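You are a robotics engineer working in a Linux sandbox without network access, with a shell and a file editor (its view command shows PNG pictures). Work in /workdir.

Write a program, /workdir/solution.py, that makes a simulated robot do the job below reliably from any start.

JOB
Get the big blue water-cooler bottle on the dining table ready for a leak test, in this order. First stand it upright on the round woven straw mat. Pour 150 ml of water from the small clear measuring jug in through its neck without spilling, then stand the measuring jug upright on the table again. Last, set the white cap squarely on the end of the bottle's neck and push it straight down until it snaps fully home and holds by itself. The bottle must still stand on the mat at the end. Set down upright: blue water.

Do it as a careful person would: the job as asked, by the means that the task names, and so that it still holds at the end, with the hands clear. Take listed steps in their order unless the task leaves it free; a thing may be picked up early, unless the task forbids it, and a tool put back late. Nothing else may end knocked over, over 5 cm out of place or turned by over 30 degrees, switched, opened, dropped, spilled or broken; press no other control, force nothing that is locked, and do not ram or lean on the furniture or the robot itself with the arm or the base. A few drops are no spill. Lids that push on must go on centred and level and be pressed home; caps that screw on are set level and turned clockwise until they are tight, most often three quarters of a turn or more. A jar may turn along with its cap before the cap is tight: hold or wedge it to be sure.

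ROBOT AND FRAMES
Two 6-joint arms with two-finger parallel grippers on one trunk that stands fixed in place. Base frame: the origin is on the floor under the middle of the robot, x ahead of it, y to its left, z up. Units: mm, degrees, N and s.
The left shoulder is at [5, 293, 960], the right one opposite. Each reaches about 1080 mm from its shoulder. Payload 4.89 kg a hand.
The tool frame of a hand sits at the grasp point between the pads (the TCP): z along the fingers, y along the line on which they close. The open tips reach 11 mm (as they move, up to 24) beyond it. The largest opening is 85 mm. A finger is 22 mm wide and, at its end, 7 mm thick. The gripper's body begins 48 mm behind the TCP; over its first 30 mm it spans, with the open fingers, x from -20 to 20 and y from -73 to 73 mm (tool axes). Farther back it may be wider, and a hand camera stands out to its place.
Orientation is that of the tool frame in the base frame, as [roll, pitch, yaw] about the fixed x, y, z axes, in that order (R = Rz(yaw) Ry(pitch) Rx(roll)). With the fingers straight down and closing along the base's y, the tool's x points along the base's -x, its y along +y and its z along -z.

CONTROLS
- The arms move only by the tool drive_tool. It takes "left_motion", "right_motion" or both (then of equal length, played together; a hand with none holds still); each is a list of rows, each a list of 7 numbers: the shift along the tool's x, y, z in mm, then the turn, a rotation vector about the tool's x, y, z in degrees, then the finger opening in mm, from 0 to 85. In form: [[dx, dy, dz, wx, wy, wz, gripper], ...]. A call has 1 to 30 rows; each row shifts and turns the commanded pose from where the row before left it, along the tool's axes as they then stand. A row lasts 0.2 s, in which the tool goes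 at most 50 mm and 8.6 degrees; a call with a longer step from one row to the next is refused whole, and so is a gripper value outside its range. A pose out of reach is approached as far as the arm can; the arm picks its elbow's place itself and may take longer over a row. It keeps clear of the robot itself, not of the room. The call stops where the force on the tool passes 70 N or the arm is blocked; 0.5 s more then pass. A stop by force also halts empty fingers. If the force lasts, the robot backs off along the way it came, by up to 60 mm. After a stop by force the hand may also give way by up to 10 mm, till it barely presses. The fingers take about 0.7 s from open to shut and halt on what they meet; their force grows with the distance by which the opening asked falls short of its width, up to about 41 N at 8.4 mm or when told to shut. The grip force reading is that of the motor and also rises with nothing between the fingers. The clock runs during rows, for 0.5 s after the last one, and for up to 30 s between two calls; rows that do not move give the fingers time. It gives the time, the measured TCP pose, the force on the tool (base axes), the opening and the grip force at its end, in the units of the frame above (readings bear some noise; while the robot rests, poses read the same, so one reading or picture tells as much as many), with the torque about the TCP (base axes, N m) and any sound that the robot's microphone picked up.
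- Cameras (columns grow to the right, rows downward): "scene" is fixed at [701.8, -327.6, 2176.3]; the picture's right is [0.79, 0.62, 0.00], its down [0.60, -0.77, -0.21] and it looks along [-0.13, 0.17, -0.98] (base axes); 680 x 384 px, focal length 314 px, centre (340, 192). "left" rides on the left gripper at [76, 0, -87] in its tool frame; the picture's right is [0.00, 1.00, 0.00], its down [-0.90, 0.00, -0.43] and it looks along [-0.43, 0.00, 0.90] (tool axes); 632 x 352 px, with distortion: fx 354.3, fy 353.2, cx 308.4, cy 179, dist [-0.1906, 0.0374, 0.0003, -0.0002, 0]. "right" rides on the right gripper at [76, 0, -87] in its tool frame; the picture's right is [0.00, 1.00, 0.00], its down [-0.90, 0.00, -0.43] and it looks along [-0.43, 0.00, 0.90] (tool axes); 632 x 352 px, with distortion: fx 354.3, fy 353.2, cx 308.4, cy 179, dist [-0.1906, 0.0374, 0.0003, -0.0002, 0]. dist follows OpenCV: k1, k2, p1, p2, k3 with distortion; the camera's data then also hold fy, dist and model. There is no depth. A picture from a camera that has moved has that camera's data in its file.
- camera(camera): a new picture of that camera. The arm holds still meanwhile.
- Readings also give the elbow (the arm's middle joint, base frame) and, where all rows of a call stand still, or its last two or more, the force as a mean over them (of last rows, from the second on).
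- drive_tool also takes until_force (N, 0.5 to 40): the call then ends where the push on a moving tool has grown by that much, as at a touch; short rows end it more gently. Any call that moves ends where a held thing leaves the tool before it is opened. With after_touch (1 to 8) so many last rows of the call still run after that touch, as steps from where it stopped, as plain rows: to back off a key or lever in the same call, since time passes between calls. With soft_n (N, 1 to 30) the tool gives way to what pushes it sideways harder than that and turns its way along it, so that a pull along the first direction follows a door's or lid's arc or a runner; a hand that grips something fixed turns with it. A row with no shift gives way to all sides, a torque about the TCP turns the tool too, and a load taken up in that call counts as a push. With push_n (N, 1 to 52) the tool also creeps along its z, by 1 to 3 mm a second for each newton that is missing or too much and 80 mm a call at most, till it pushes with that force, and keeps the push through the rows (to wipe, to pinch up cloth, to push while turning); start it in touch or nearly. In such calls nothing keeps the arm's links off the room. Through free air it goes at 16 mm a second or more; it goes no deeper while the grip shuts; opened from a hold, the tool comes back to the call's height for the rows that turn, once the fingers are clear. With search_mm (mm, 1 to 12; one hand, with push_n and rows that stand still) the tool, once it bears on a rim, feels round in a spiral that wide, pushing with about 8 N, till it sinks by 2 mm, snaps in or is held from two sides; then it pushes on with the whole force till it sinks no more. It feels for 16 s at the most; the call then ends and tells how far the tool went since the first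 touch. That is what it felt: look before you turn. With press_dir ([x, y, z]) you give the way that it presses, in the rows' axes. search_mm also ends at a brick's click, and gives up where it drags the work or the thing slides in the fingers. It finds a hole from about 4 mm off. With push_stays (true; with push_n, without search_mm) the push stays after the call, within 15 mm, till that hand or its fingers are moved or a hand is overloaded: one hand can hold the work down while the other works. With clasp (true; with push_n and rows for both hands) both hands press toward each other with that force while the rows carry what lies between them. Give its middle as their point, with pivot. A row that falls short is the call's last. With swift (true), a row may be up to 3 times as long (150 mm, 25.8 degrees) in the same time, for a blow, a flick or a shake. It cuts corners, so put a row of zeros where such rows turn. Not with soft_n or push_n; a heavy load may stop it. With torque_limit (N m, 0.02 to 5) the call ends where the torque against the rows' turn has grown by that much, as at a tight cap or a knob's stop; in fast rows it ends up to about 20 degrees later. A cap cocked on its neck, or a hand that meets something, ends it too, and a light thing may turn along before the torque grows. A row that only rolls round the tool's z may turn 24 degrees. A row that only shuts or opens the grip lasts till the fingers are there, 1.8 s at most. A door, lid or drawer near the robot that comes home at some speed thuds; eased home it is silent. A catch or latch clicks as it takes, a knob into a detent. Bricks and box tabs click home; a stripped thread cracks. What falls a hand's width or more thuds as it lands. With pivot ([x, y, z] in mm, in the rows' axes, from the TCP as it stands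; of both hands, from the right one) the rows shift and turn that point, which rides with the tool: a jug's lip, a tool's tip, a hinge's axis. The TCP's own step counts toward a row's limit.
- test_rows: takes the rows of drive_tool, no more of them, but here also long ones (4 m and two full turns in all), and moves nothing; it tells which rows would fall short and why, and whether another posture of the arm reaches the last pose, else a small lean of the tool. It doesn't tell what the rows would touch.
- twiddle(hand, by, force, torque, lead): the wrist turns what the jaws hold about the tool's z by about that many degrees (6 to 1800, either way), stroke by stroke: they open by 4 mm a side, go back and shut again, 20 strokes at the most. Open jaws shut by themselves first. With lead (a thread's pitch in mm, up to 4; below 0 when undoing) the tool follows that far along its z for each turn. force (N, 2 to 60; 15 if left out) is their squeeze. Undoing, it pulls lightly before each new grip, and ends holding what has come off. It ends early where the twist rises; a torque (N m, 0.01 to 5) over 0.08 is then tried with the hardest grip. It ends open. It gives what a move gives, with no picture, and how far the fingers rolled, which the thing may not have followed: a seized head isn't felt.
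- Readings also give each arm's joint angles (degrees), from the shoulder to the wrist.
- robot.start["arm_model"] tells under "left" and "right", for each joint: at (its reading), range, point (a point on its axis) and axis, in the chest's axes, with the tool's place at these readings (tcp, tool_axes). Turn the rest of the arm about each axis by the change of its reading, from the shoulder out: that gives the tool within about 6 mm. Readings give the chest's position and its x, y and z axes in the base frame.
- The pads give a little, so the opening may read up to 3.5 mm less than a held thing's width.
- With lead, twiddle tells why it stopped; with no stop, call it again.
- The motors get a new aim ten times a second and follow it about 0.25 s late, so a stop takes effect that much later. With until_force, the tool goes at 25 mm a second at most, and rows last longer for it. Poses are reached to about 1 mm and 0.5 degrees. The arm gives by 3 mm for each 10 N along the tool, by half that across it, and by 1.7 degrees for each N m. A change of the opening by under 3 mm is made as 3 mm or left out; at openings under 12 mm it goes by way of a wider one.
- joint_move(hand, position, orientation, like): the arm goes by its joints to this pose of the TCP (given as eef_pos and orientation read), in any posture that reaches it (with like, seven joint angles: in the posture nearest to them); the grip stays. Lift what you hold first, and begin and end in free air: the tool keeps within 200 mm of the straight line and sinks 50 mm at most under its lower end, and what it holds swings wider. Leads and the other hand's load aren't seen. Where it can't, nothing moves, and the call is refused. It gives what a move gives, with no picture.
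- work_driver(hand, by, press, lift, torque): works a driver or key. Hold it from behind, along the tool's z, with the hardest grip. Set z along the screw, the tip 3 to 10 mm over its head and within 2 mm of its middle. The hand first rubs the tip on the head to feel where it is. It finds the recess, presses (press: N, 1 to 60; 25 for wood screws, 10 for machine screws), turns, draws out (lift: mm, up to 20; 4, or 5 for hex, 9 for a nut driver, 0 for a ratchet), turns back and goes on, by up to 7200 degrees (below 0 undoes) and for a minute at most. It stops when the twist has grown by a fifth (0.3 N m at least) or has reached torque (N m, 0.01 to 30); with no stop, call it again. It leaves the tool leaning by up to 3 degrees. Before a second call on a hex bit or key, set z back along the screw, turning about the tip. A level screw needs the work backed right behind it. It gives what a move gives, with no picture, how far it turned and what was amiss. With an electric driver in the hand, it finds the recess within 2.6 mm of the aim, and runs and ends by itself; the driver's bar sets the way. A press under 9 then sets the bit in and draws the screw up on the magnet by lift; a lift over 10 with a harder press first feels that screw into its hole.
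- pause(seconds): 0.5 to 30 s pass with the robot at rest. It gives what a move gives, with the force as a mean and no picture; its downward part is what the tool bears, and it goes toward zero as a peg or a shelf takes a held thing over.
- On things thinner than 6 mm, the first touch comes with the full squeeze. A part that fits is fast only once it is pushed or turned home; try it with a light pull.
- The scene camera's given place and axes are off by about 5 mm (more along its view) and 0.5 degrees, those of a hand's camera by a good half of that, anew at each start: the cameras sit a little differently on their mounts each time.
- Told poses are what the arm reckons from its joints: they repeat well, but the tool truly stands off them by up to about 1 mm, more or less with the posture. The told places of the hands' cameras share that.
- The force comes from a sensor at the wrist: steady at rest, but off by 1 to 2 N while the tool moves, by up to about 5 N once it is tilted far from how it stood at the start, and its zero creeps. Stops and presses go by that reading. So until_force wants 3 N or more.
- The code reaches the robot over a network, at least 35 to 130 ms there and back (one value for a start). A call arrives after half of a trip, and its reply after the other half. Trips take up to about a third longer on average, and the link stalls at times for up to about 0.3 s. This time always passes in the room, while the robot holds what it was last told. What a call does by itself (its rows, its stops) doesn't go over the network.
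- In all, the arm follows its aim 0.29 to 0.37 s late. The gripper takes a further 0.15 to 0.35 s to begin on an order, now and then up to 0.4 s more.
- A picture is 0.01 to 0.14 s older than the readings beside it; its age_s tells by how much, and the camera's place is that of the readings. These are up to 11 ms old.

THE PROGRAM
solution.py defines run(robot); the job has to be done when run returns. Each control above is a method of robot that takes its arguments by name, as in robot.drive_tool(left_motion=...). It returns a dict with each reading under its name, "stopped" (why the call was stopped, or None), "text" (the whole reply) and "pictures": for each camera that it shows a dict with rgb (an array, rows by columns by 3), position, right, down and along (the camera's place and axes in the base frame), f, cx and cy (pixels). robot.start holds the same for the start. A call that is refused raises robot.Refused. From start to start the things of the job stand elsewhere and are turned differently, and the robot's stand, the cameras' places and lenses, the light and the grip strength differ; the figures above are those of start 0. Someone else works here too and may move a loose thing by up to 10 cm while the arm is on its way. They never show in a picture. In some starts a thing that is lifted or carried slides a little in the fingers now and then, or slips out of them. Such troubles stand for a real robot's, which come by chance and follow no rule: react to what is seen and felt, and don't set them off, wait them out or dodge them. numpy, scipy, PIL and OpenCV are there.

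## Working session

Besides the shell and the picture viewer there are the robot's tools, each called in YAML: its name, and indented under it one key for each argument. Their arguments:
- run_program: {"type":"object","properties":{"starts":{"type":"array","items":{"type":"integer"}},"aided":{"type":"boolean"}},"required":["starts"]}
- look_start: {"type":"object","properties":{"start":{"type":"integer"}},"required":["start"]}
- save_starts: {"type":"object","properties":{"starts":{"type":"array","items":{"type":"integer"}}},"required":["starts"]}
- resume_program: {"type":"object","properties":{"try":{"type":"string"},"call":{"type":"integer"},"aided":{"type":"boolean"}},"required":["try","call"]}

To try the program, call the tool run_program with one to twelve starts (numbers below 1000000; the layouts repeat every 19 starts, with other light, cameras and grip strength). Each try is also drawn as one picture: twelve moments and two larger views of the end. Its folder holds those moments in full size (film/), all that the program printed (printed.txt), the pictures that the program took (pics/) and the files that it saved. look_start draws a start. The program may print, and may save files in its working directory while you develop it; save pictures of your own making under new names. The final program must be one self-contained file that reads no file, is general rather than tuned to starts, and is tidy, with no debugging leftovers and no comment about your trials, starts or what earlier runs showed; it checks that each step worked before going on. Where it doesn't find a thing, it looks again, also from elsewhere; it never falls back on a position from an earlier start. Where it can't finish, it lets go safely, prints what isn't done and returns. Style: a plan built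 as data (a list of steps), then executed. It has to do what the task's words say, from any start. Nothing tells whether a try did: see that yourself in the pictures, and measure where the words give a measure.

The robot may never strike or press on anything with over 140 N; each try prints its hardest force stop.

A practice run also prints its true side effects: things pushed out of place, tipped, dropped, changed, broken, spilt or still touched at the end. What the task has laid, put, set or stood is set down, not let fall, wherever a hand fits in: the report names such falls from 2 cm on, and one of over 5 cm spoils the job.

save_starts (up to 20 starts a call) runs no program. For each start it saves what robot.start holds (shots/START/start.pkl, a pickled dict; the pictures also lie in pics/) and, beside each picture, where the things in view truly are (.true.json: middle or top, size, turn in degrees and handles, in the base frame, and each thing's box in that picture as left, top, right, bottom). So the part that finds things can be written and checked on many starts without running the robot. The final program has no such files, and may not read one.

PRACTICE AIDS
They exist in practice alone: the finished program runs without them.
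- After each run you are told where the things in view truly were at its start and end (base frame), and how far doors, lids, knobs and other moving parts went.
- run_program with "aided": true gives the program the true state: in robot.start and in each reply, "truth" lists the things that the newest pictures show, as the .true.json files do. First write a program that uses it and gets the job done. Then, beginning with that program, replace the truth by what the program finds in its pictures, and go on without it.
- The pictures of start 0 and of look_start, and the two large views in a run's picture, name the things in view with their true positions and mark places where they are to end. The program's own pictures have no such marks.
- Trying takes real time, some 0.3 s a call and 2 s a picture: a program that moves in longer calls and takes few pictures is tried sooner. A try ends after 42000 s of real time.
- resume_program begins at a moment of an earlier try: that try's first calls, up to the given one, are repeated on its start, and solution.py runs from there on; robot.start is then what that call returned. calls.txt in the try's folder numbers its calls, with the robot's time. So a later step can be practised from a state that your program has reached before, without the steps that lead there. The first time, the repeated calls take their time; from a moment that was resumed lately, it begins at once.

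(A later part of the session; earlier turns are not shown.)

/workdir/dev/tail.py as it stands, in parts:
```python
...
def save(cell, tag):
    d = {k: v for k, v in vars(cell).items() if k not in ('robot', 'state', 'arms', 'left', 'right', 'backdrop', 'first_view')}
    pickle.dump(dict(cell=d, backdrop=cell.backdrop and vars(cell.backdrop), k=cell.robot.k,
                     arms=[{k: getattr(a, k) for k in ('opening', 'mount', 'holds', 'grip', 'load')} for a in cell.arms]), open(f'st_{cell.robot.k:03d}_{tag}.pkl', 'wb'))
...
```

View /workdir/runs/057_start1003/film.png

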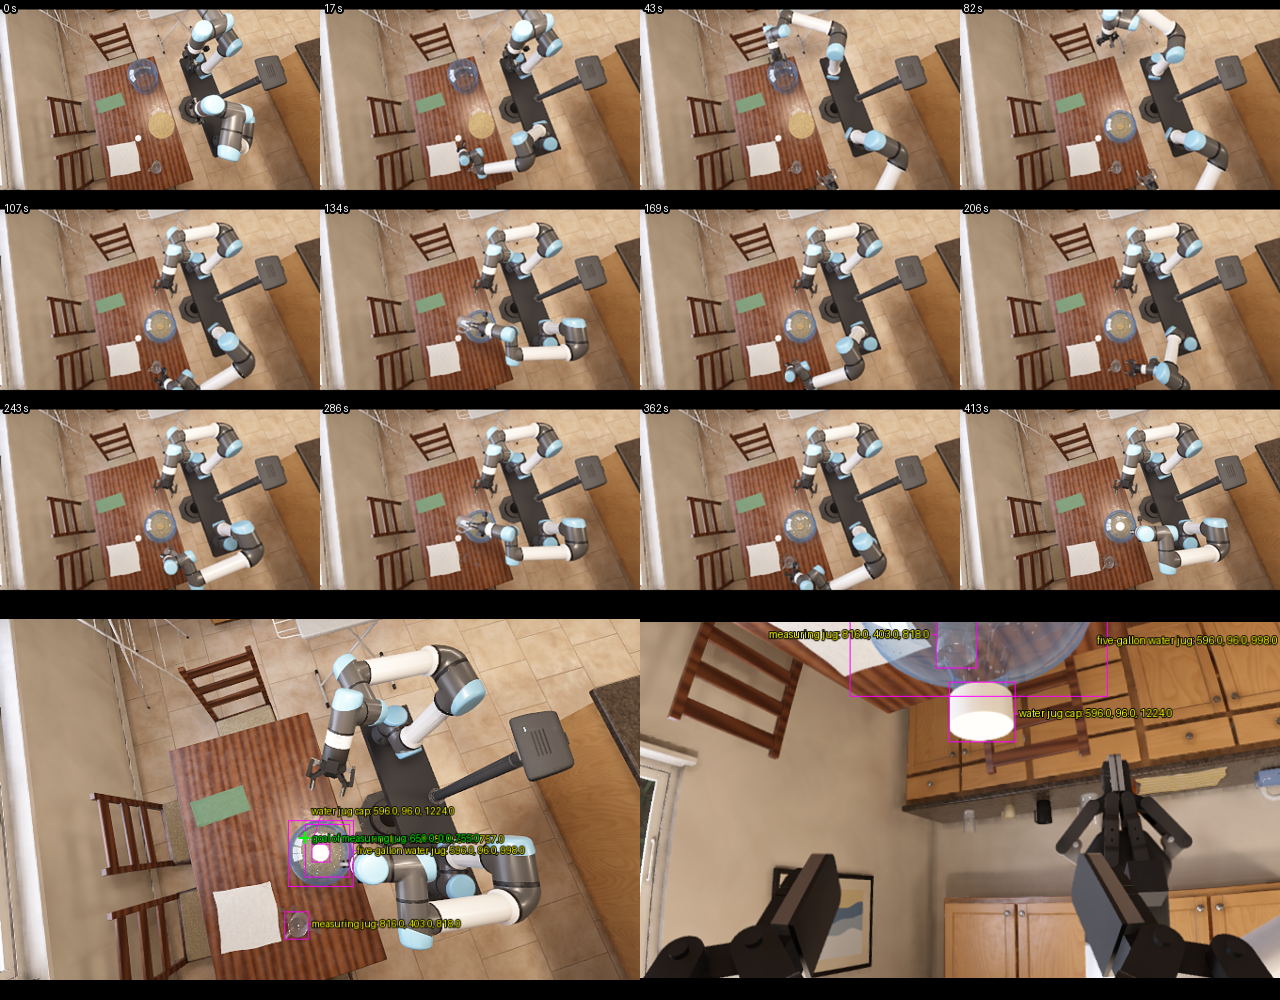

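```bash
cd /workdir; python3 - <<'E'
from PIL import Image, ImageDraw
d='runs/057_start1003/pics/'
n=['063_right','088_right','111_right','136_right','158_right','122_left']
import os
n=['063_right','088_right','111_right','136_right','158_right','122_left']
W=Image.new('RGB',(632*2,352*3))
for i,k in enumerate(n):
    im=Image.open(d+k+'.png').convert('RGB'); ImageDraw.Draw(im).text((5,5),k,fill='yellow'); W.paste(im,(632*(i%2),352*(i//2)))
W.save('ana/m1003.png')
E
for s in 1000 1001 1002 1003 1004 1005 1006 1007 1008 1009; do echo $s $(ls runs/057_start$s/pics | grep png | sed 's/.png//' | tr '\n' ' '); done
```

```text
1000 000_left 000_right 000_scene 001_scene 004_left 006_left 011_left 013_left 016_left 018_left 021_right 026_left 029_left 034_left 038_left 041_left 044_right 047_left 049_left 052_left 058_right 061_right 074_left 076_left 079_left 086_right 087_left 094_right 101_right
1001 000_left 000_right 000_scene 001_scene 004_left 006_left 011_left 013_left 016_left 018_scene 022_left 037_left 040_right 045_left 048_left 053_left 057_left 059_left 062_right 064_left 067_left 069_left 076_right 078_right 091_left 094_left 096_left 103_right 104_left 111_right 118_right
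1002 000_left 000_right 000_scene 001_scene 004_left 006_left 011_left 013_left 016_left 018_scene 021_left 036_left 038_right 043_left 046_left 051_left 055_left 058_left 060_right 063_left 065_left 068_left 074_right 077_right 090_left 092_left 094_left 101_right 102_left 111_right 118_right
1003 000_left 000_right 000_scene 001_scene 004_left 006_left 011_left 013_left 016_left 018_left 021_right 026_left 029_left 035_left 041_left 043_left 046_right 049_left 051_left 054_left 060_right 063_right 074_left 077_left 079_left 085_right 088_right 097_left 100_left 102_left 108_right 111_right 122_left 124_left 126_left 128_left 134_right 136_right 146_left 148_left 150_left 156_right 158_right 170_left 172_left 174_left 181_right 182_left 189_right 196_right
1004 000_left 000_right 000_scene 001_scene 004_left 006_left 010_left 013_left 015_left 018_scene 021_left 036_left 038_right 043_left 046_left 051_left 055_left 057_left 060_right 062_left 065_left 067_left 074_right 076_right 089_left 091_left 093_left 100_right 101_left 110_right 117_right
1005 000_left 000_right 000_scene 001_scene 004_left 006_left 011_left 013_left 016_left 018_scene 022_left 037_left 039_right 044_left 047_left 052_left 056_left 058_left 061_right 063_left 066_left 068_left 074_right 077_right 090_left 092_left 094_left 101_right 102_left 111_right 118_right
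1006 000_left 000_right 000_scene 001_scene 004_left 006_left 011_left 013_left 016_left 018_scene 021_left 036_left 038_right 043_left 046_left 051_left 055_left 058_left 060_right 064_left 067_left 069_left 075_right 078_right 091_left 093_left 095_left 102_right 103_left 110_right 117_right
1007 000_left 000_right 000_scene 001_scene 004_left 006_left 011_left 013_left 016_left 018_left 021_right 026_left 029_left 034_left 040_left 042_left 045_right 048_left 052_left 054_left 061_right 063_right 076_left 079_left 081_left 089_right 090_left 097_right 104_right
1008 000_left 000_right 000_scene 001_scene 004_left 006_left 011_left 013_left 016_left 018_scene 022_left 038_left 041_right 046_left 049_left 055_left 059_left 061_left 064_right 066_left 069_left 071_left 078_right 080_right 093_left 096_left 098_left 100_left 107_right 108_left 117_right 123_right
1009 000_left 000_right 000_scene 001_scene 004_left 006_left 011_left 013_left 016_left 018_left 021_right 026_left 029_left 034_left 038_left 041_left 044_right 046_left 049_left 051_left 058_right 060_right 075_left 078_left 080_left 091_right 092_left 094_left 097_left 112_left 119_right 120_left 126_right 133_right
```

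View /workdir/ana/m1003.png

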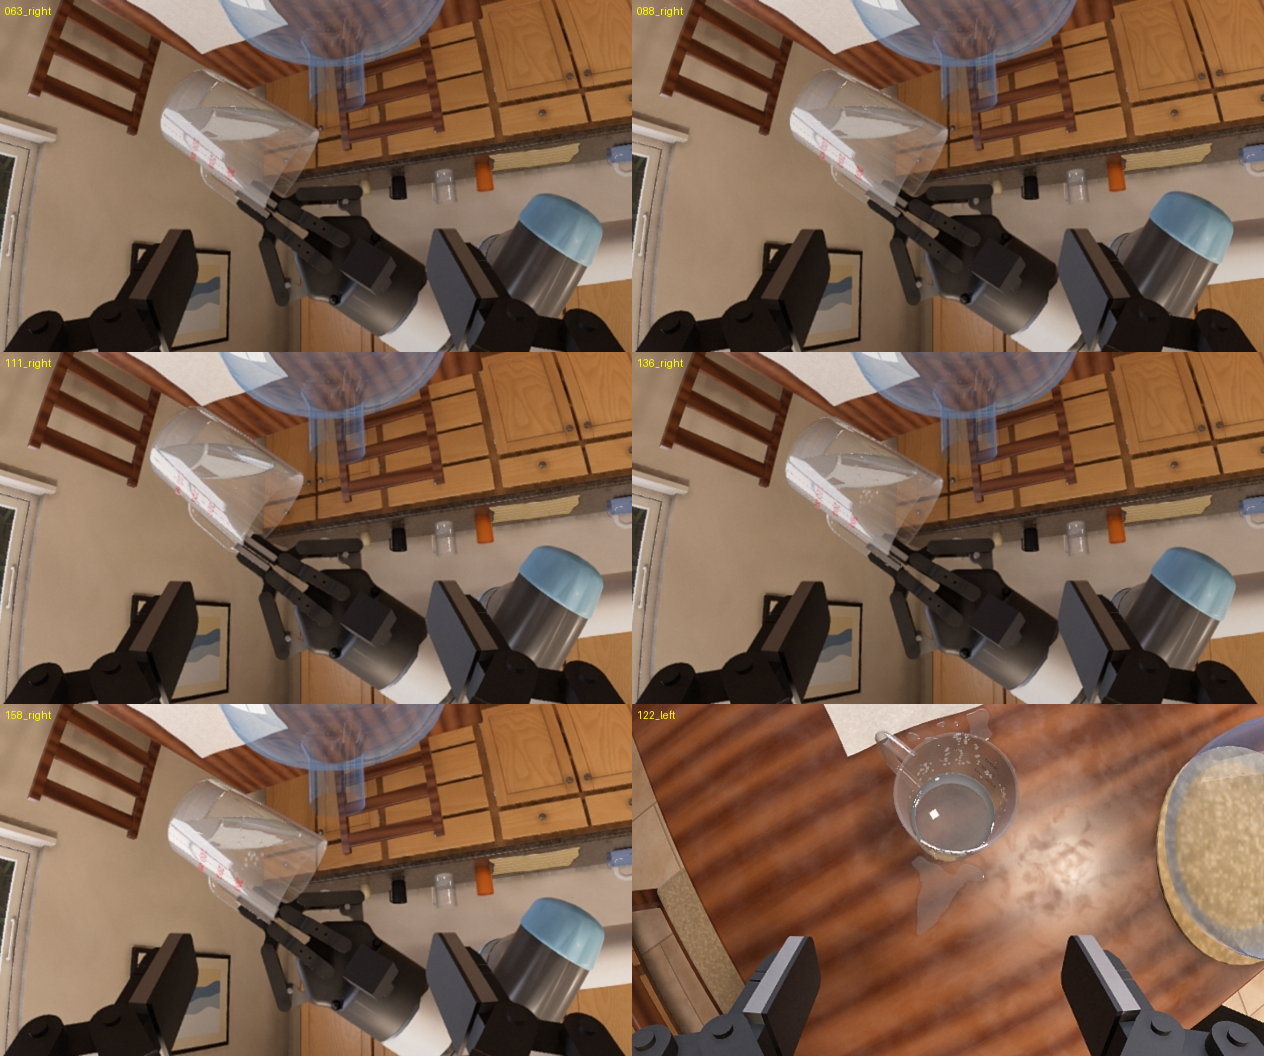

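```bash
cd /workdir; python3 - <<'E'
from PIL import Image, ImageDraw
import glob,os
S=[1000,1001,1002,1004,1005,1006,1007,1008,1009]
W=Image.new('RGB',(3*480,3*400))
for i,s in enumerate(S):
    f=sorted(glob.glob(f'runs/057_start{s}/pics/*_right.png'))[-1]
    im=Image.open(f).convert('RGB')
    f2=Image.open(f'runs/057_start{s}/film.png').convert('RGB').crop((0,620,640,980)).resize((320,180))
    W.paste(im.resize((395,220)),(480*(i%3),400*(i//3)))
    W.paste(f2,(480*(i%3),400*(i//3)+220))
    ImageDraw.Draw(W).text((480*(i%3)+400,400*(i//3)+5),str(s),fill='yellow')
W.save('ana/ends57.png')
A={1000:'074',1001:'091',1002:'090',1004:'089',1005:'090',1006:'091',1007:'076',1008:'093',1009:'075'}
W=Image.new('RGB',(3*474,3*264))
for i,s in enumerate(S):
    im=Image.open(f'runs/057_start{s}/pics/{A[s]}_left.png').convert('RGB').resize((474,264)); ImageDraw.Draw(im).text((5,5),str(s),fill='yellow')
    W.paste(im,(474*(i%3),264*(i//3)))
W.save('ana/after57.png')
E
```

```text
(no output)
```

View /workdir/ana/ends57.png

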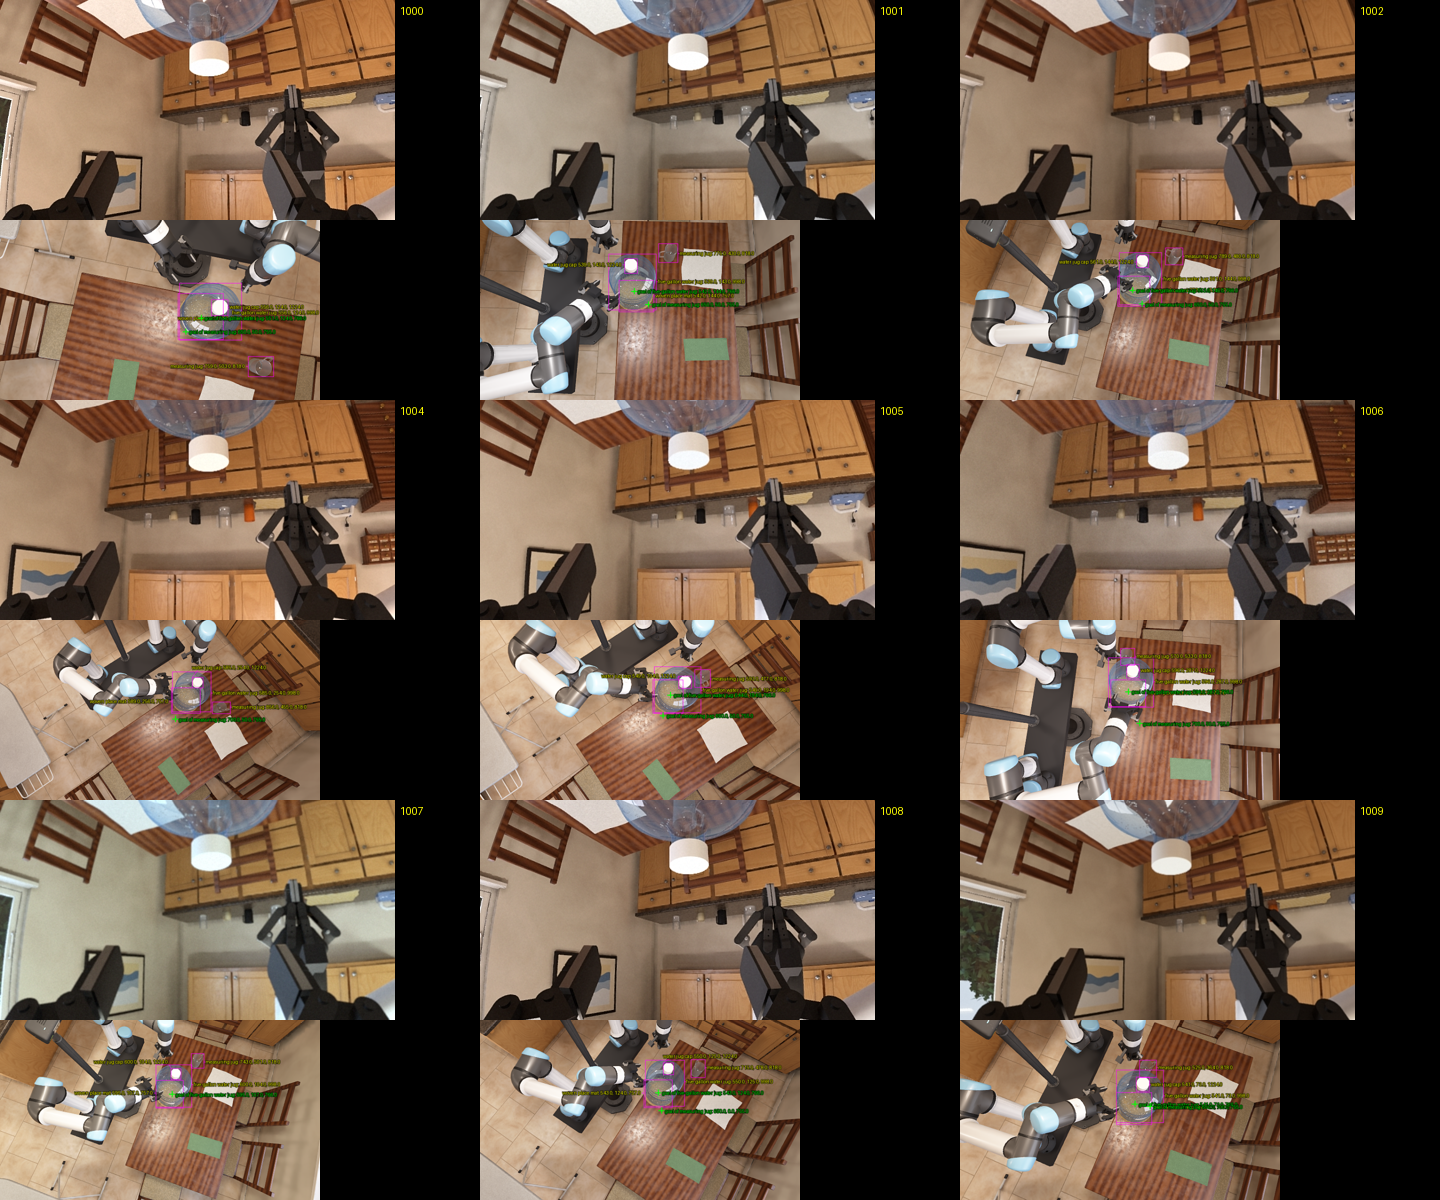

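View /workdir/ana/after57.png

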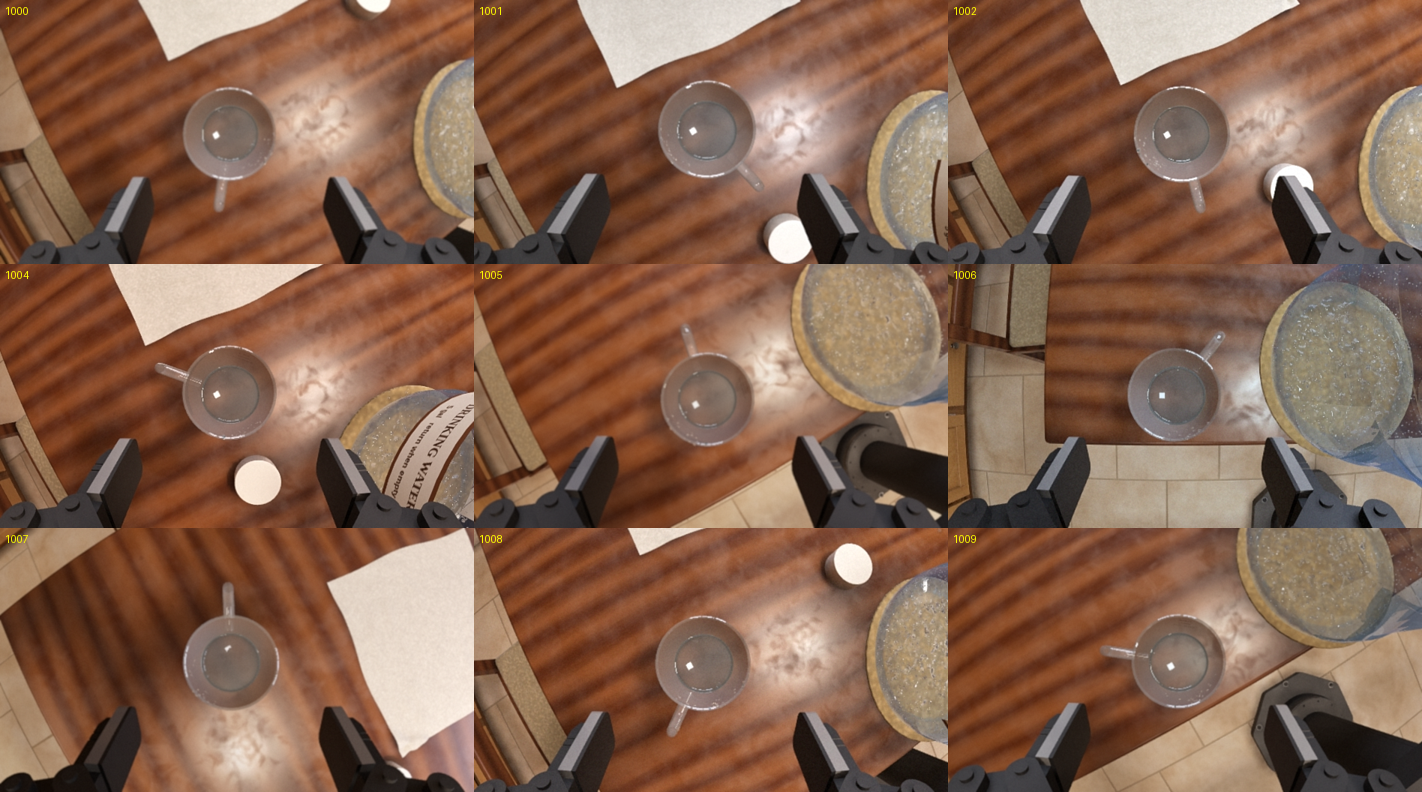

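View /workdir/runs/057_start1009/film.png

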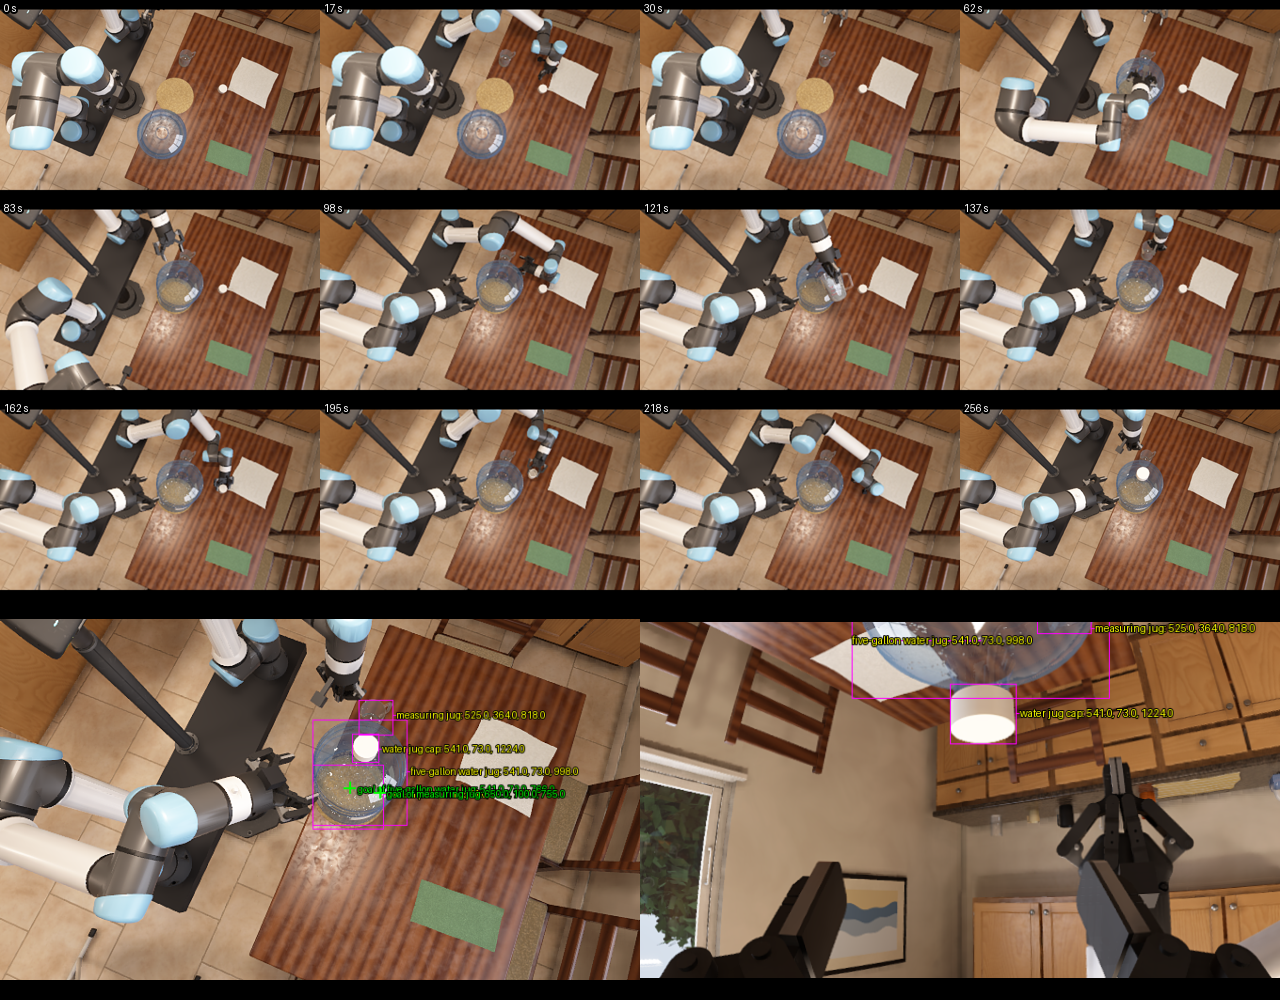

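```bash
cd /workdir; cat runs/057_start1003/pics/111_right.json | head -c 900; echo; ls ana | tr '\n' ' '; ls runs | tr '\n' ' ' | cut -c1-3000; grep -l "slid far" runs/*/printed.txt
```

```text
{"position": [459.0, -181.8, 1392.7], "right": [-0.8553, 0.5182, 0.0023], "down": [0.1293, 0.2092, 0.9693], "along": [0.5018, 0.8293, -0.246], "f": 354.3, "cx": 308.4, "cy": 179.0, "fy": 353.2, "dist": [-0.1906, 0.0374, 0.0003, -0.0002, 0], "model": "radial", "age_s": 0.071}
after57.png bare.py ends57.png fall1.py fall2.py fall3.py lay.py lay2.py m1003.png 002_start0 003_start0 004_start0 005_start12 006_start0 007_start1 007_start10 007_start13 007_start16 007_start18 007_start2 007_start3 007_start4 007_start5 007_start6 007_start7 007_start8 008_start0 008_start18 008_start3 008_start6 009_start0 010_start3 011_start18 011_start3 011_start6 011_start7 012_start0 012_start18 012_start3 012_start7 013_start7 014_start7 015_start7 016_start7 017_start0 017_start18 017_start3 017_start7 018_start0 018_start1 018_start18 018_start2 018_start3 018_start5 018_start6 018_start7 019_start0 019_start1 019_start11 019_start14 019_start15 019_start16 019_start17 019_start3 019_start6 019_start9 020_start9 021_start0 021_start1 021_start14 021_start3 021_start6 021_start9 022_start21 022_start22 022_start23 022_start24 022_start25 022_start26 022_start27 022_start29 022_start31 022_start32 022_start33 022_start37 023_start32 024_start114 024_start115 024_start117 024_start118 024_start119 024_start120 024_start122 024_start127 024_start128 024_start130 024_start131 024_start132 025_start127 026_start127 027_start114 027_start115 027_start117 027_start118 027_start119 027_start120 027_start122 027_start127 027_start128 027_start130 027_start29 027_start33 028_start114 028_start116 028_start120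 028_start121 028_start123 028_start124 028_start125 028_start126 028_start127 028_start129 028_start138 028_start33 029_start116 030_start116 031_start116 032_start116 033_start116 034_start116 035_start116 036_start116 037_start114 037_start116 037_start120 037_start127 037_start134 037_start135 037_start136 037_start137 037_start139 037_start141 037_start146 037_start151 038_start116 038_start119 038_start121 038_start126 038_start127 038_start135 038_start136 038_start138 038_start29 038_start32 038_start33 038_start9 039_start116 039_start119 039_start121 039_start126 039_start135 039_start136 039_start138 039_start29 039_start9 040_start138 041_start126 042_start29 043_start138 044_start126 045_start29 046_start138 047_start126 048_start29 049_start138 050_start126 051_start29 052_start136 053_start135 054_start116 055_start136 056_start120 056_start126 056_start127 056_start135 056_start138 056_start152 056_start153 056_start155 056_start156 056_start165 056_start168 056_start29 057_start1000 057_start1001 057_start1002 057_start1003 057_start1004 057_start1005 057_start1006 057_start1007 057_start1008 057_start1009 
runs/057_start1003/printed.txt
```

```bash
cd /workdir; cat dev/fake.py; ls shots | tr '\n' ' '; grep -n "slid\|slip\|left the tool" runs/0[2-5]*/log.txt 2>/dev/null | grep -v "cap" | awk -F: '{print $1": "$3$4}' | cut -c1-150 | head -120
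```

```text
import sys,pickle,importlib,time,traceback,os
import numpy as np
sys.path.insert(0,'/workdir'); os.chdir('/tmp')
import solution as S
from scipy.spatial.transform import Rotation
L=pickle.load(open('/workdir/dev/layouts.pkl','rb'))
class Fake:
    class Refused(Exception): pass
    def __init__(s,n,shift=None):
        s.start=pickle.load(open(f'/workdir/shots/{n}/start.pkl','rb')); s.st=dict(s.start); d=L[n]
        s.w={k:S.at(d[k],755) for k in ('bottle','mat','jug','cap')}; s.yaw=d['yaw']; s.held={}; s.cell=None; s.minroom=(999,''); s.minease=(999,''); s.tag=''; s.pics=0; s.shift=shift; s.tilt=0
    def T(s,h): return S.pose(s.st[h+'_eef_pos'],Rotation.from_euler('xyz',s.st[h+'_orientation'],degrees=True).as_matrix())
    def pause(s,seconds): s.st['t']+=seconds; return dict(s.st)
    def drive_tool(s,left_motion=None,right_motion=None,until_force=None,push_n=None,search_mm=None,**k):
        h,rows=('left',left_motion) if left_motion else ('right',right_motion); assert 1<=len(rows)<=30,len(rows)
        arm=getattr(s.cell,h); T=s.T(h); s.st['stopped']=None; Ts=[]; s.st['text']='heard: snap' if push_n and push_n>40 else ''
        if search_mm: T=S.moved(T,-S.UP*31)
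        if s.tag=='press_cap' and until_force: s.st['stopped']='touch'
        for r in rows:
            assert np.linalg.norm(r[:3])<=50 and np.linalg.norm(r[3:6])<=8.6,r
            T=T@S.pose(r[:3],Rotation.from_rotvec(r[3:6],degrees=True).as_matrix()); Ts.append(T)
            s.st['t']+=max(.2,np.linalg.norm(r[:3])/25 if until_force else 0)
        s.st['t']+=.6; s.st[h+'_eef_pos']=T[:3,3].tolist(); s.st[h+'_orientation']=Rotation.from_matrix(T[:3,:3]).as_euler('xyz',degrees=True).tolist()
        q=arm.kin.joints(np.array(Ts)); e=arm.kin.ease(q); s.minease=min(s.minease,(round(e),s.tag))
        if not until_force and not push_n and s.tag not in ('pour','seat_cap','press_cap') and e>0 and len(rows)>1:
            near=[n for n in ('jug','cap','bottle') if n not in s.held.get(h,{}) and np.linalg.norm(Ts[0][:3,3]-s.w[n]-S.UP*{'jug':105,'cap':24,'bottle':453}[n])<100]
            s.minroom=min(s.minroom,(round(arm.room(q,s.cell.posts(**dict.fromkeys(near)),load=S.NO_LOAD if T[2,3]<900 or Ts[0][2,3]<900 else None)),s.tag+':'+h))
        w=rows[-1][6]
        if arm.holds and w==S.SQUEEZES[arm.holds] and h not in s.held: s.held[h]={arm.holds:np.linalg.inv(T)@S.pose(s.w[arm.holds],S.turn(S.UP,s.yaw))}; s.st['t']+=1
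        if not arm.holds and h in s.held:
            (n,g),=s.held.pop(h).items(); s.w[n]=S.at((T@g)[:3,3],755); s.st['t']+=1
            if n=='jug': s.yaw=S.bearing((T@g)[:3,0])
        s.st[h+'_width']=np.mean(S.WIDTHS[arm.holds]) if arm.holds and h in s.held else w
        s.st[h+"_ft_force"]=[0,0,0]; s.st[h+'_grip_force']=30*(h in s.held)
        if h in s.held:
            (n,g),=s.held[h].items(); z=(T@g)[2,3]; s.st[h+'_ft_force']=[0,0,-7.6 if z>760 else 0]
            if n=='jug' and s.tag in ('take_jug','make_room'): s.tilt=max(s.tilt,max(np.degrees(np.arccos(min(1,(t@g)[2,2]))) for t in Ts))
        return dict(s.st)
    def camera(s,camera):
        s.pics+=1; s.st['t']+=.3
        if s.shift and s.tag==s.shift[0]: s.w[s.shift[1]]=s.w[s.shift[1]]+s.shift[2]; s.shift=None
        return dict(pictures=s.start['pictures'])
R=None
S.fit=lambda v,g,*a:(g,1)
S.neck_offset=lambda p,f:np.zeros(3) if S.gap(f,R.w['bottle'])<2 else None
S.find=lambda p,name,near,reach,posts:(S.at(R.w[name],near[2]),1.0)
S.find_water=lambda p,near,reach:S.at(R.w['jug'],755+float(os.environ.get('LV',45)))
S.find_handle=lambda p,foot:R.yaw
S.find_neck=lambda ps,near,reach=14:S.at(R.w['bottle'],near[2]) if S.gap(near,R.w['bottle'])<reach else None
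S.true_mount=lambda ps,caps:(np.r_[np.zeros(6),caps[-1][:2],31],0)
S.find_motion=lambda *a:np.eye(4)
S.check_amount=lambda c:(S.look_into_jug(c),setattr(c,'volume',c.rest))
def go(n,names,shift=None):
    global R
    R=Fake(n,shift); cell=R.cell=S.Cell(R); out=f'{n:2d}'; t0=time.time()
    try:
        for f in names:
            R.tag=f; getattr(S,f)(cell); out+=f' {R.st["t"]:.0f}' if f in ('make_room','pour','check_result') else ''
            if f=='make_room': out+=f' cap {np.round(L[n]["cap"])}->{R.w["cap"][:2].round()}'
    except S.Trouble as e: out+=f' TROUBLE {f}: {e}'
    mv={k:(R.w[k][:2]).round().tolist() for k in ('jug',) if S.gap(R.w[k],L[n][k])>20}
    print(out,'| room',R.minroom,'ease',R.minease,'pics',R.pics,'cpu',round(time.time()-t0),mv,R.w['cap'][:2].round(),flush=True)
if __name__=='__main__':
    for n in eval(sys.argv[1]): go(n,sys.argv[2].split())
0 1 10 11 12 13 14 15 16 17 18 2 3 4 5 6 7 8 9 runs/022_start21/log.txt:     slip [-0.  -3.1  1.9] [-0.  0. -0.]
runs/022_start22/log.txt:     slip [ 0.  -1.6  3. ] [0. 0. 0.]
runs/022_start23/log.txt:     slip [-0.  -3.5  4.2] [ 0. -0. -0.]
runs/022_start24/log.txt:     slip [-0.  -0.5  1.4] [-0.  0.  0.]
runs/022_start25/log.txt:     slip [0.  1.9 3.6] [-0.  0. -0.]
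runs/022_start26/log.txt:     slip [0.  2.8 1.8] [-0.  0.  0.]
runs/022_start29/log.txt:        113.5 ['stopped in row 8 (left hand) the held thing left the tool; the commanded pose is now the measured one']
runs/022_start29/log.txt: Could not take the jug the left arm was stopped
runs/022_start29/log.txt:     slip [ 0.  -1.4  0.1] [ 0. -0. -0.]
runs/022_start31/log.txt:     slip [-0.   0.7  1.6] [ 0.  0. -0.]
runs/022_start32/log.txt:     slip [-0.  -2.2 -1.1] [ 0. -0.  0.]
runs/022_start32/log.txt:        160.9 ['stopped in row 8 (left hand) the held thing left the tool; the commanded pose is now the measured one']
runs/022_start33/log.txt:     slip [ 0.   1.1 -1.5] [-0. -0. -0.]
runs/022_start33/log.txt:        165.5 ['stopped in row 1 (left hand) the held thing left the tool; the commanded pose is now the measured one']
runs/022_start33/log.txt:        167.2 ['stopped in row 6 (left hand) the held thing left the tool; the commanded pose is now the measured one']
runs/022_start37/log.txt:     slip [-0.   0.2  1. ] [ 0. -0.  0.]
runs/024_start114/log.txt:     slip [0.  0.1 0.5] [ 0.  0. -0.]
runs/024_start115/log.txt:     slip [ 0.  -1.   5.9] [-0. -0. -0.]
runs/024_start117/log.txt:     slip [ 0.  -0.4  2.9] [-0. -0. -0.]
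runs/024_start118/log.txt:     slip [ 0.   1.7 -1.7] [-0.  0.  0.]
runs/024_start119/log.txt:        178.4 ['stopped in row 8 (left hand) the held thing left the tool; the commanded pose is now the measured one']
runs/024_start119/log.txt: Could not take the jug the left arm was stopped
runs/024_start119/log.txt:     slip [0.  0.9 1.3] [ 0. -0.  0.]
runs/024_start120/log.txt:     slip [ 0.  -1.9  1.7] [ 0. -0. -0.]
runs/024_start120/log.txt:        165.0 ['stopped in row 1 (left hand) the held thing left the tool; the commanded pose is now the measured one']
runs/024_start120/log.txt:        167.9 ['stopped in row 9 (left hand) the held thing left the tool; the commanded pose is now the measured one']
runs/024_start120/log.txt:        184.5 ['stopped in row 1 (left hand) the held thing left the tool; the commanded pose is now the measured one']
runs/024_start120/log.txt:        186.1 ['stopped in row 6 (left hand) the held thing left the tool; the commanded pose is now the measured one']
runs/024_start122/log.txt:     slip [ 0.  -0.3  2.1] [-0.  0.  0.]
runs/024_start127/log.txt:        51.4 ['stopped in row 9 (left hand) the held thing left the tool; the commanded pose is now the measured one']
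runs/024_start127/log.txt: Could not make room for the bottle the left arm was stopped
runs/024_start127/log.txt:        88.1 ['stopped in row 1 (left hand) the held thing left the tool; the commanded pose is now the measured one']
runs/024_start127/log.txt:        90.0 ['stopped in row 7 (left hand) the held thing left the tool; the commanded pose is now the measured one']
runs/024_start127/log.txt: Could not make room for the bottle the left arm was stopped
runs/024_start127/log.txt:        120.3 ['stopped in row 1 (left hand) the held thing left the tool; the commanded pose is now the measured one']
runs/024_start127/log.txt:        122.1 ['stopped in row 7 (left hand) the held thing left the tool; the commanded pose is now the measured one']
runs/024_start127/log.txt: Could not make room for the bottle the left arm was stopped
runs/024_start127/log.txt:        150.7 ['stopped in row 1 (left hand) the held thing left the tool; the commanded pose is now the measured one']
runs/024_start127/log.txt:        152.4 ['stopped in row 6 (left hand) the held thing left the tool; the commanded pose is now the measured one']
runs/024_start127/log.txt: Could not make room for the bottle the left arm was stopped
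runs/024_start127/log.txt:        183.1 ['stopped in row 6 (left hand) the held thing left the tool; the commanded pose is now the measured one']
runs/024_start127/log.txt: Could not make room for the bottle the left arm was stopped
runs/024_start128/log.txt:     slip [-0.  -1.6  0.8] [-0.  0.  0.]
runs/024_start130/log.txt:     slip [-0.  -0.2  5.3] [-0. -0. -0.]
runs/024_start131/log.txt:     slip [-0.  -3.2  2.5] [-0.  0. -0.]
runs/024_start132/log.txt:     slip [-0. -0.  1.] [ 0. -0. -0.]
runs/025_start127/log.txt:        55.0 ['stopped in row 2 (left hand) the held thing left the tool; the commanded pose is now the measured one']
runs/025_start127/log.txt: up t 55.0 [848.7 198.9 791.4] [179.9 -44.7  30.1] F [1.3 2.1 3.2] w 59.1 g 12.2 stopped in row 2 (left hand) the held thing
runs/025_start127/log.txt:        56.8 ['stopped in row 2 (left hand) the held thing left the tool; the commanded pose is now the measured one']
runs/025_start127/log.txt: up t 56.8 [848.8 198.6 797.3] [-180.   -44.7   30.1] F [1.  2.2 3.6] w 58.3 g 3.0 stopped in row 2 (left hand) the held thi
runs/025_start127/log.txt:        58.4 ['stopped in row 2 (left hand) the held thing left the tool; the commanded pose is now the measured one']
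runs/025_start127/log.txt: up t 58.4 [848.6 198.7 803.5] [179.9 -44.8  30.1] F [0.8 2.1 3.5] w 57.2 g 5.9 stopped in row 2 (left hand) the held thing 
runs/025_start127/log.txt:        60.2 ['stopped in row 2 (left hand) the held thing left the tool; the commanded pose is now the measured one']
runs/025_start127/log.txt: up t 60.2 [848.7 198.6 809.5] [-180.   -44.8   30.1] F [1.  2.2 4. ] w 54.8 g 0.1 stopped in row 2 (left hand) the held thi
runs/026_start127/log.txt:        48.8 ['stopped in row 1 (left hand) the held thing left the tool; the commanded pose is now the measured one']
runs/026_start127/log.txt:        62.0 ['stopped in row 1 (left hand) the held thing left the tool; the commanded pose is now the measured one']
runs/026_start127/log.txt:        82.1 ['stopped in row 5 (left hand) the held thing left the tool; the commanded pose is now the measured one']
runs/026_start127/log.txt:        87.8 ['stopped in row 1 (left hand) the held thing left the tool; the commanded pose is now the measured one']
runs/026_start127/log.txt:        94.8 ['stopped in row 2 (left hand) the held thing left the tool; the commanded pose is now the measured one']
runs/026_start127/log.txt:        96.5 ['stopped in row 4 (left hand) the held thing left the tool; the commanded pose is now the measured one']
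runs/027_start114/log.txt:        13.9 ['stopped in row 1 (left hand) the held thing left the tool; the commanded pose is now the measured one']
runs/027_start114/log.txt:        45.9 ['stopped in row 1 (left hand) the held thing left the tool; the commanded pose is now the measured one']
runs/027_start114/log.txt:        53.7 ['stopped in row 1 (left hand) the held thing left the tool; the commanded pose is now the measured one']
runs/027_start114/log.txt:        55.5 ['stopped in row 1 (left hand) the held thing left the tool; the commanded pose is now the measured one']
runs/027_start114/log.txt:        63.4 ['stopped in row 1 (left hand) the held thing left the tool; the commanded pose is now the measured one']
runs/027_start114/log.txt:        71.2 ['stopped in row 1 (left hand) the held thing left the tool; the commanded pose is now the measured one']
runs/027_start115/log.txt:        53.4 ['stopped in row 1 (left hand) the held thing left the tool; the commanded pose is now the measured one']
runs/027_start115/log.txt:        61.7 ['stopped in row 1 (left hand) the held thing left the tool; the commanded pose is now the measured one']
runs/027_start118/log.txt:        51.4 ['stopped in row 1 (left hand) the held thing left the tool; the commanded pose is now the measured one']
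runs/027_start120/log.txt:        12.9 ['stopped in row 1 (left hand) the held thing left the tool; the commanded pose is now the measured one']
runs/027_start120/log.txt:        44.9 ['stopped in row 1 (left hand) the held thing left the tool; the commanded pose is now the measured one']
runs/027_start120/log.txt:        67.7 ['stopped in row 1 (left hand) the held thing left the tool; the commanded pose is now the measured one']
runs/027_start122/log.txt:        45.8 ['stopped in row 1 (left hand) the held thing left the tool; the commanded pose is now the measured one']
runs/027_start127/log.txt:        13.1 ['stopped in row 1 (left hand) the held thing left the tool; the commanded pose is now the measured one']
runs/027_start127/log.txt:        55.0 ['stopped in row 1 (left hand) the held thing left the tool; the commanded pose is now the measured one']
runs/027_start127/log.txt:        69.8 ['stopped in row 1 (left hand) the held thing left the tool; the commanded pose is now the measured one']
runs/027_start29/log.txt:        53.1 ['stopped in row 1 (left hand) the held thing left the tool; the commanded pose is now the measured one']
runs/027_start33/log.txt:        13.7 ['stopped in row 1 (left hand) the held thing left the tool; the commanded pose is now the measured one']
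runs/027_start33/log.txt:        45.4 ['stopped in row 1 (left hand) the held thing left the tool; the commanded pose is now the measured one']
runs/027_start33/log.txt:        55.7 ['stopped in row 1 (left hand) the held thing left the tool; the commanded pose is now the measured one']
runs/027_start33/log.txt:        57.2 ['stopped in row 1 (left hand) the held thing left the tool; the commanded pose is now the measured one']
runs/028_start114/log.txt:     slip [-0.   1.3  3. ] [ 0. -0.  0.]
runs/028_start116/log.txt:     slip [0.  2.6 0.3] [-0.  0. -0.]
runs/028_start116/log.txt:        159.8 ['heard thud', 'stopped in row 8 (left hand)
runs/028_start120/log.txt:     slip [ 0.  -2.4  2.2] [ 0.  0. -0.]
runs/028_start121/log.txt:        126.2 ['stopped in row 10 (left hand) the held thing left the tool; the commanded pose is now the measured one']
runs/028_start121/log.txt: Could not take the jug the left arm was stopped
runs/028_start121/log.txt:     slip [-0.   2.8  1.3] [-0.  0. -0.]
runs/028_start123/log.txt:     slip [-0.  -0.1  7.5] [-0. -0. -0.]
runs/028_start124/log.txt:     slip [0.  2.8 0.9] [ 0. -0. -0.]
runs/028_start125/log.txt:     slip [ 0.  -0.4  3.1] [-0. -0. -0.]
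runs/028_start126/log.txt:     slip [-0.  -1.2 11.2] [-0. -0. -0.]
runs/028_start127/log.txt:     slip [0.  0.8 0.6] [-0.  0. -0.]
runs/028_start129/log.txt:     slip [-0.  -0.9 -0.7] [0. 0. 0.]
runs/028_start138/log.txt:        199.8 ['stopped in row 8 (left hand) the held thing left the tool; the commanded pose is now the measured one']
runs/028_start138/log.txt: Could not take the jug the left arm was stopped
runs/028_start138/log.txt:     slip [-0.  -0.5 12.2] [-0.  0. -0.]
runs/028_start33/log.txt:     slip [-0.   0.6 -1. ] [0. 0. 0.]
runs/037_start114/log.txt:     slip [0.  0.5 1.9] [0. 0. 0.]
runs/037_start116/log.txt:     slip [0.  1.6 1.6] [-0.  0.  0.]
runs/037_start120/log.txt:     slip [-0.  -1.6  1.2] [-0. -0.  0.]
runs/037_start127/log.txt:     slip [ 0.  -0.1  8. ] [-0.  0. -0.]
runs/037_start134/log.txt:     slip [-0.  -0.2  1.8] [ 0.  0. -0.]
runs/037_start135/log.txt:     slip [-0.  -1.2  1.3] [ 0. -0. -0.]
runs/037_start135/log.txt:        166.8 ['heard thud', 'stopped in row 12 (left hand)
runs/037_start136/log.txt:     slip [-0.  -2.6  3.8] [-0.  0.  0.]
runs/037_start136/log.txt:        208.8 ['heard thud', 'stopped in row 11 (left hand)
runs/037_start137/log.txt:     slip [-0.  -0.4 -1.6] [-0. -0. -0.]
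runs/037_start139/log.txt:     slip [ 0.  -0.6  2.1] [ 0. -0.  0.]
runs/037_start141/log.txt:     slip [-0.  -0.8  8.3] [-0.  0. -0.]
runs/037_start146/log.txt:     slip [ 0.  -0.7  4.6] [-0. -0. -0.]
runs/037_start151/log.txt:     slip [ 0.  -1.7  5.1] [-0.  0.  0.]
runs/038_start121/log.txt:        41.1 ['stopped in row 20 (left hand) the held thing left the tool; the commanded pose is now the measured one']
runs/038_start121/log.txt:        233.5 ['stopped in row 1 (left hand) the held thing left the tool; the commanded pose is now the measured one']
runs/038_start126/log.txt:        60.8 ['stopped in row 21 (left hand) the held thing left the tool; the commanded pose is now the measured one']
runs/038_start126/log.txt:        116.7 ['stopped in row 20 (left hand) the held thing left the tool; the commanded pose is now the measured one']
runs/038_start126/log.txt:        194.9 ['stopped in row 12 (left hand) the held thing left the tool; the commanded pose is now the measured one']
runs/038_start127/log.txt:        52.4 ['stopped in row 1 (left hand) the held thing left the tool; the commanded pose is now the measured one']
runs/038_start127/log.txt:        71.7 ['stopped in row 1 (left hand) the held thing left the tool; the commanded pose is now the measured one']
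runs/038_start127/log.txt:        91.8 ['stopped in row 1 (left hand) the held thing left the tool; the commanded pose is now the measured one']
```

save_starts:
  starts: [1000,1001,1002,1003,1004,1005,1006,1007,1008,1009]

```text
shots/1000: start.pkl, pics/000_scene.true.json, pics/000_right.true.json, pics/000_left.true.json
shots/1001: start.pkl, pics/000_scene.true.json, pics/000_right.true.json, pics/000_left.true.json
shots/1002: start.pkl, pics/000_scene.true.json, pics/000_right.true.json, pics/000_left.true.json
shots/1003: start.pkl, pics/000_scene.true.json, pics/000_right.true.json, pics/000_left.true.json
shots/1004: start.pkl, pics/000_scene.true.json, pics/000_right.true.json, pics/000_left.true.json
shots/1005: start.pkl, pics/000_scene.true.json, pics/000_right.true.json, pics/000_left.true.json
shots/1006: start.pkl, pics/000_scene.true.json, pics/000_right.true.json, pics/000_left.true.json
shots/1007: start.pkl, pics/000_scene.true.json, pics/000_right.true.json, pics/000_left.true.json
shots/1008: start.pkl, pics/000_scene.true.json, pics/000_right.true.json, pics/000_left.true.json
shots/1009: start.pkl, pics/000_scene.true.json, pics/000_right.true.json, pics/000_left.true.json
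```

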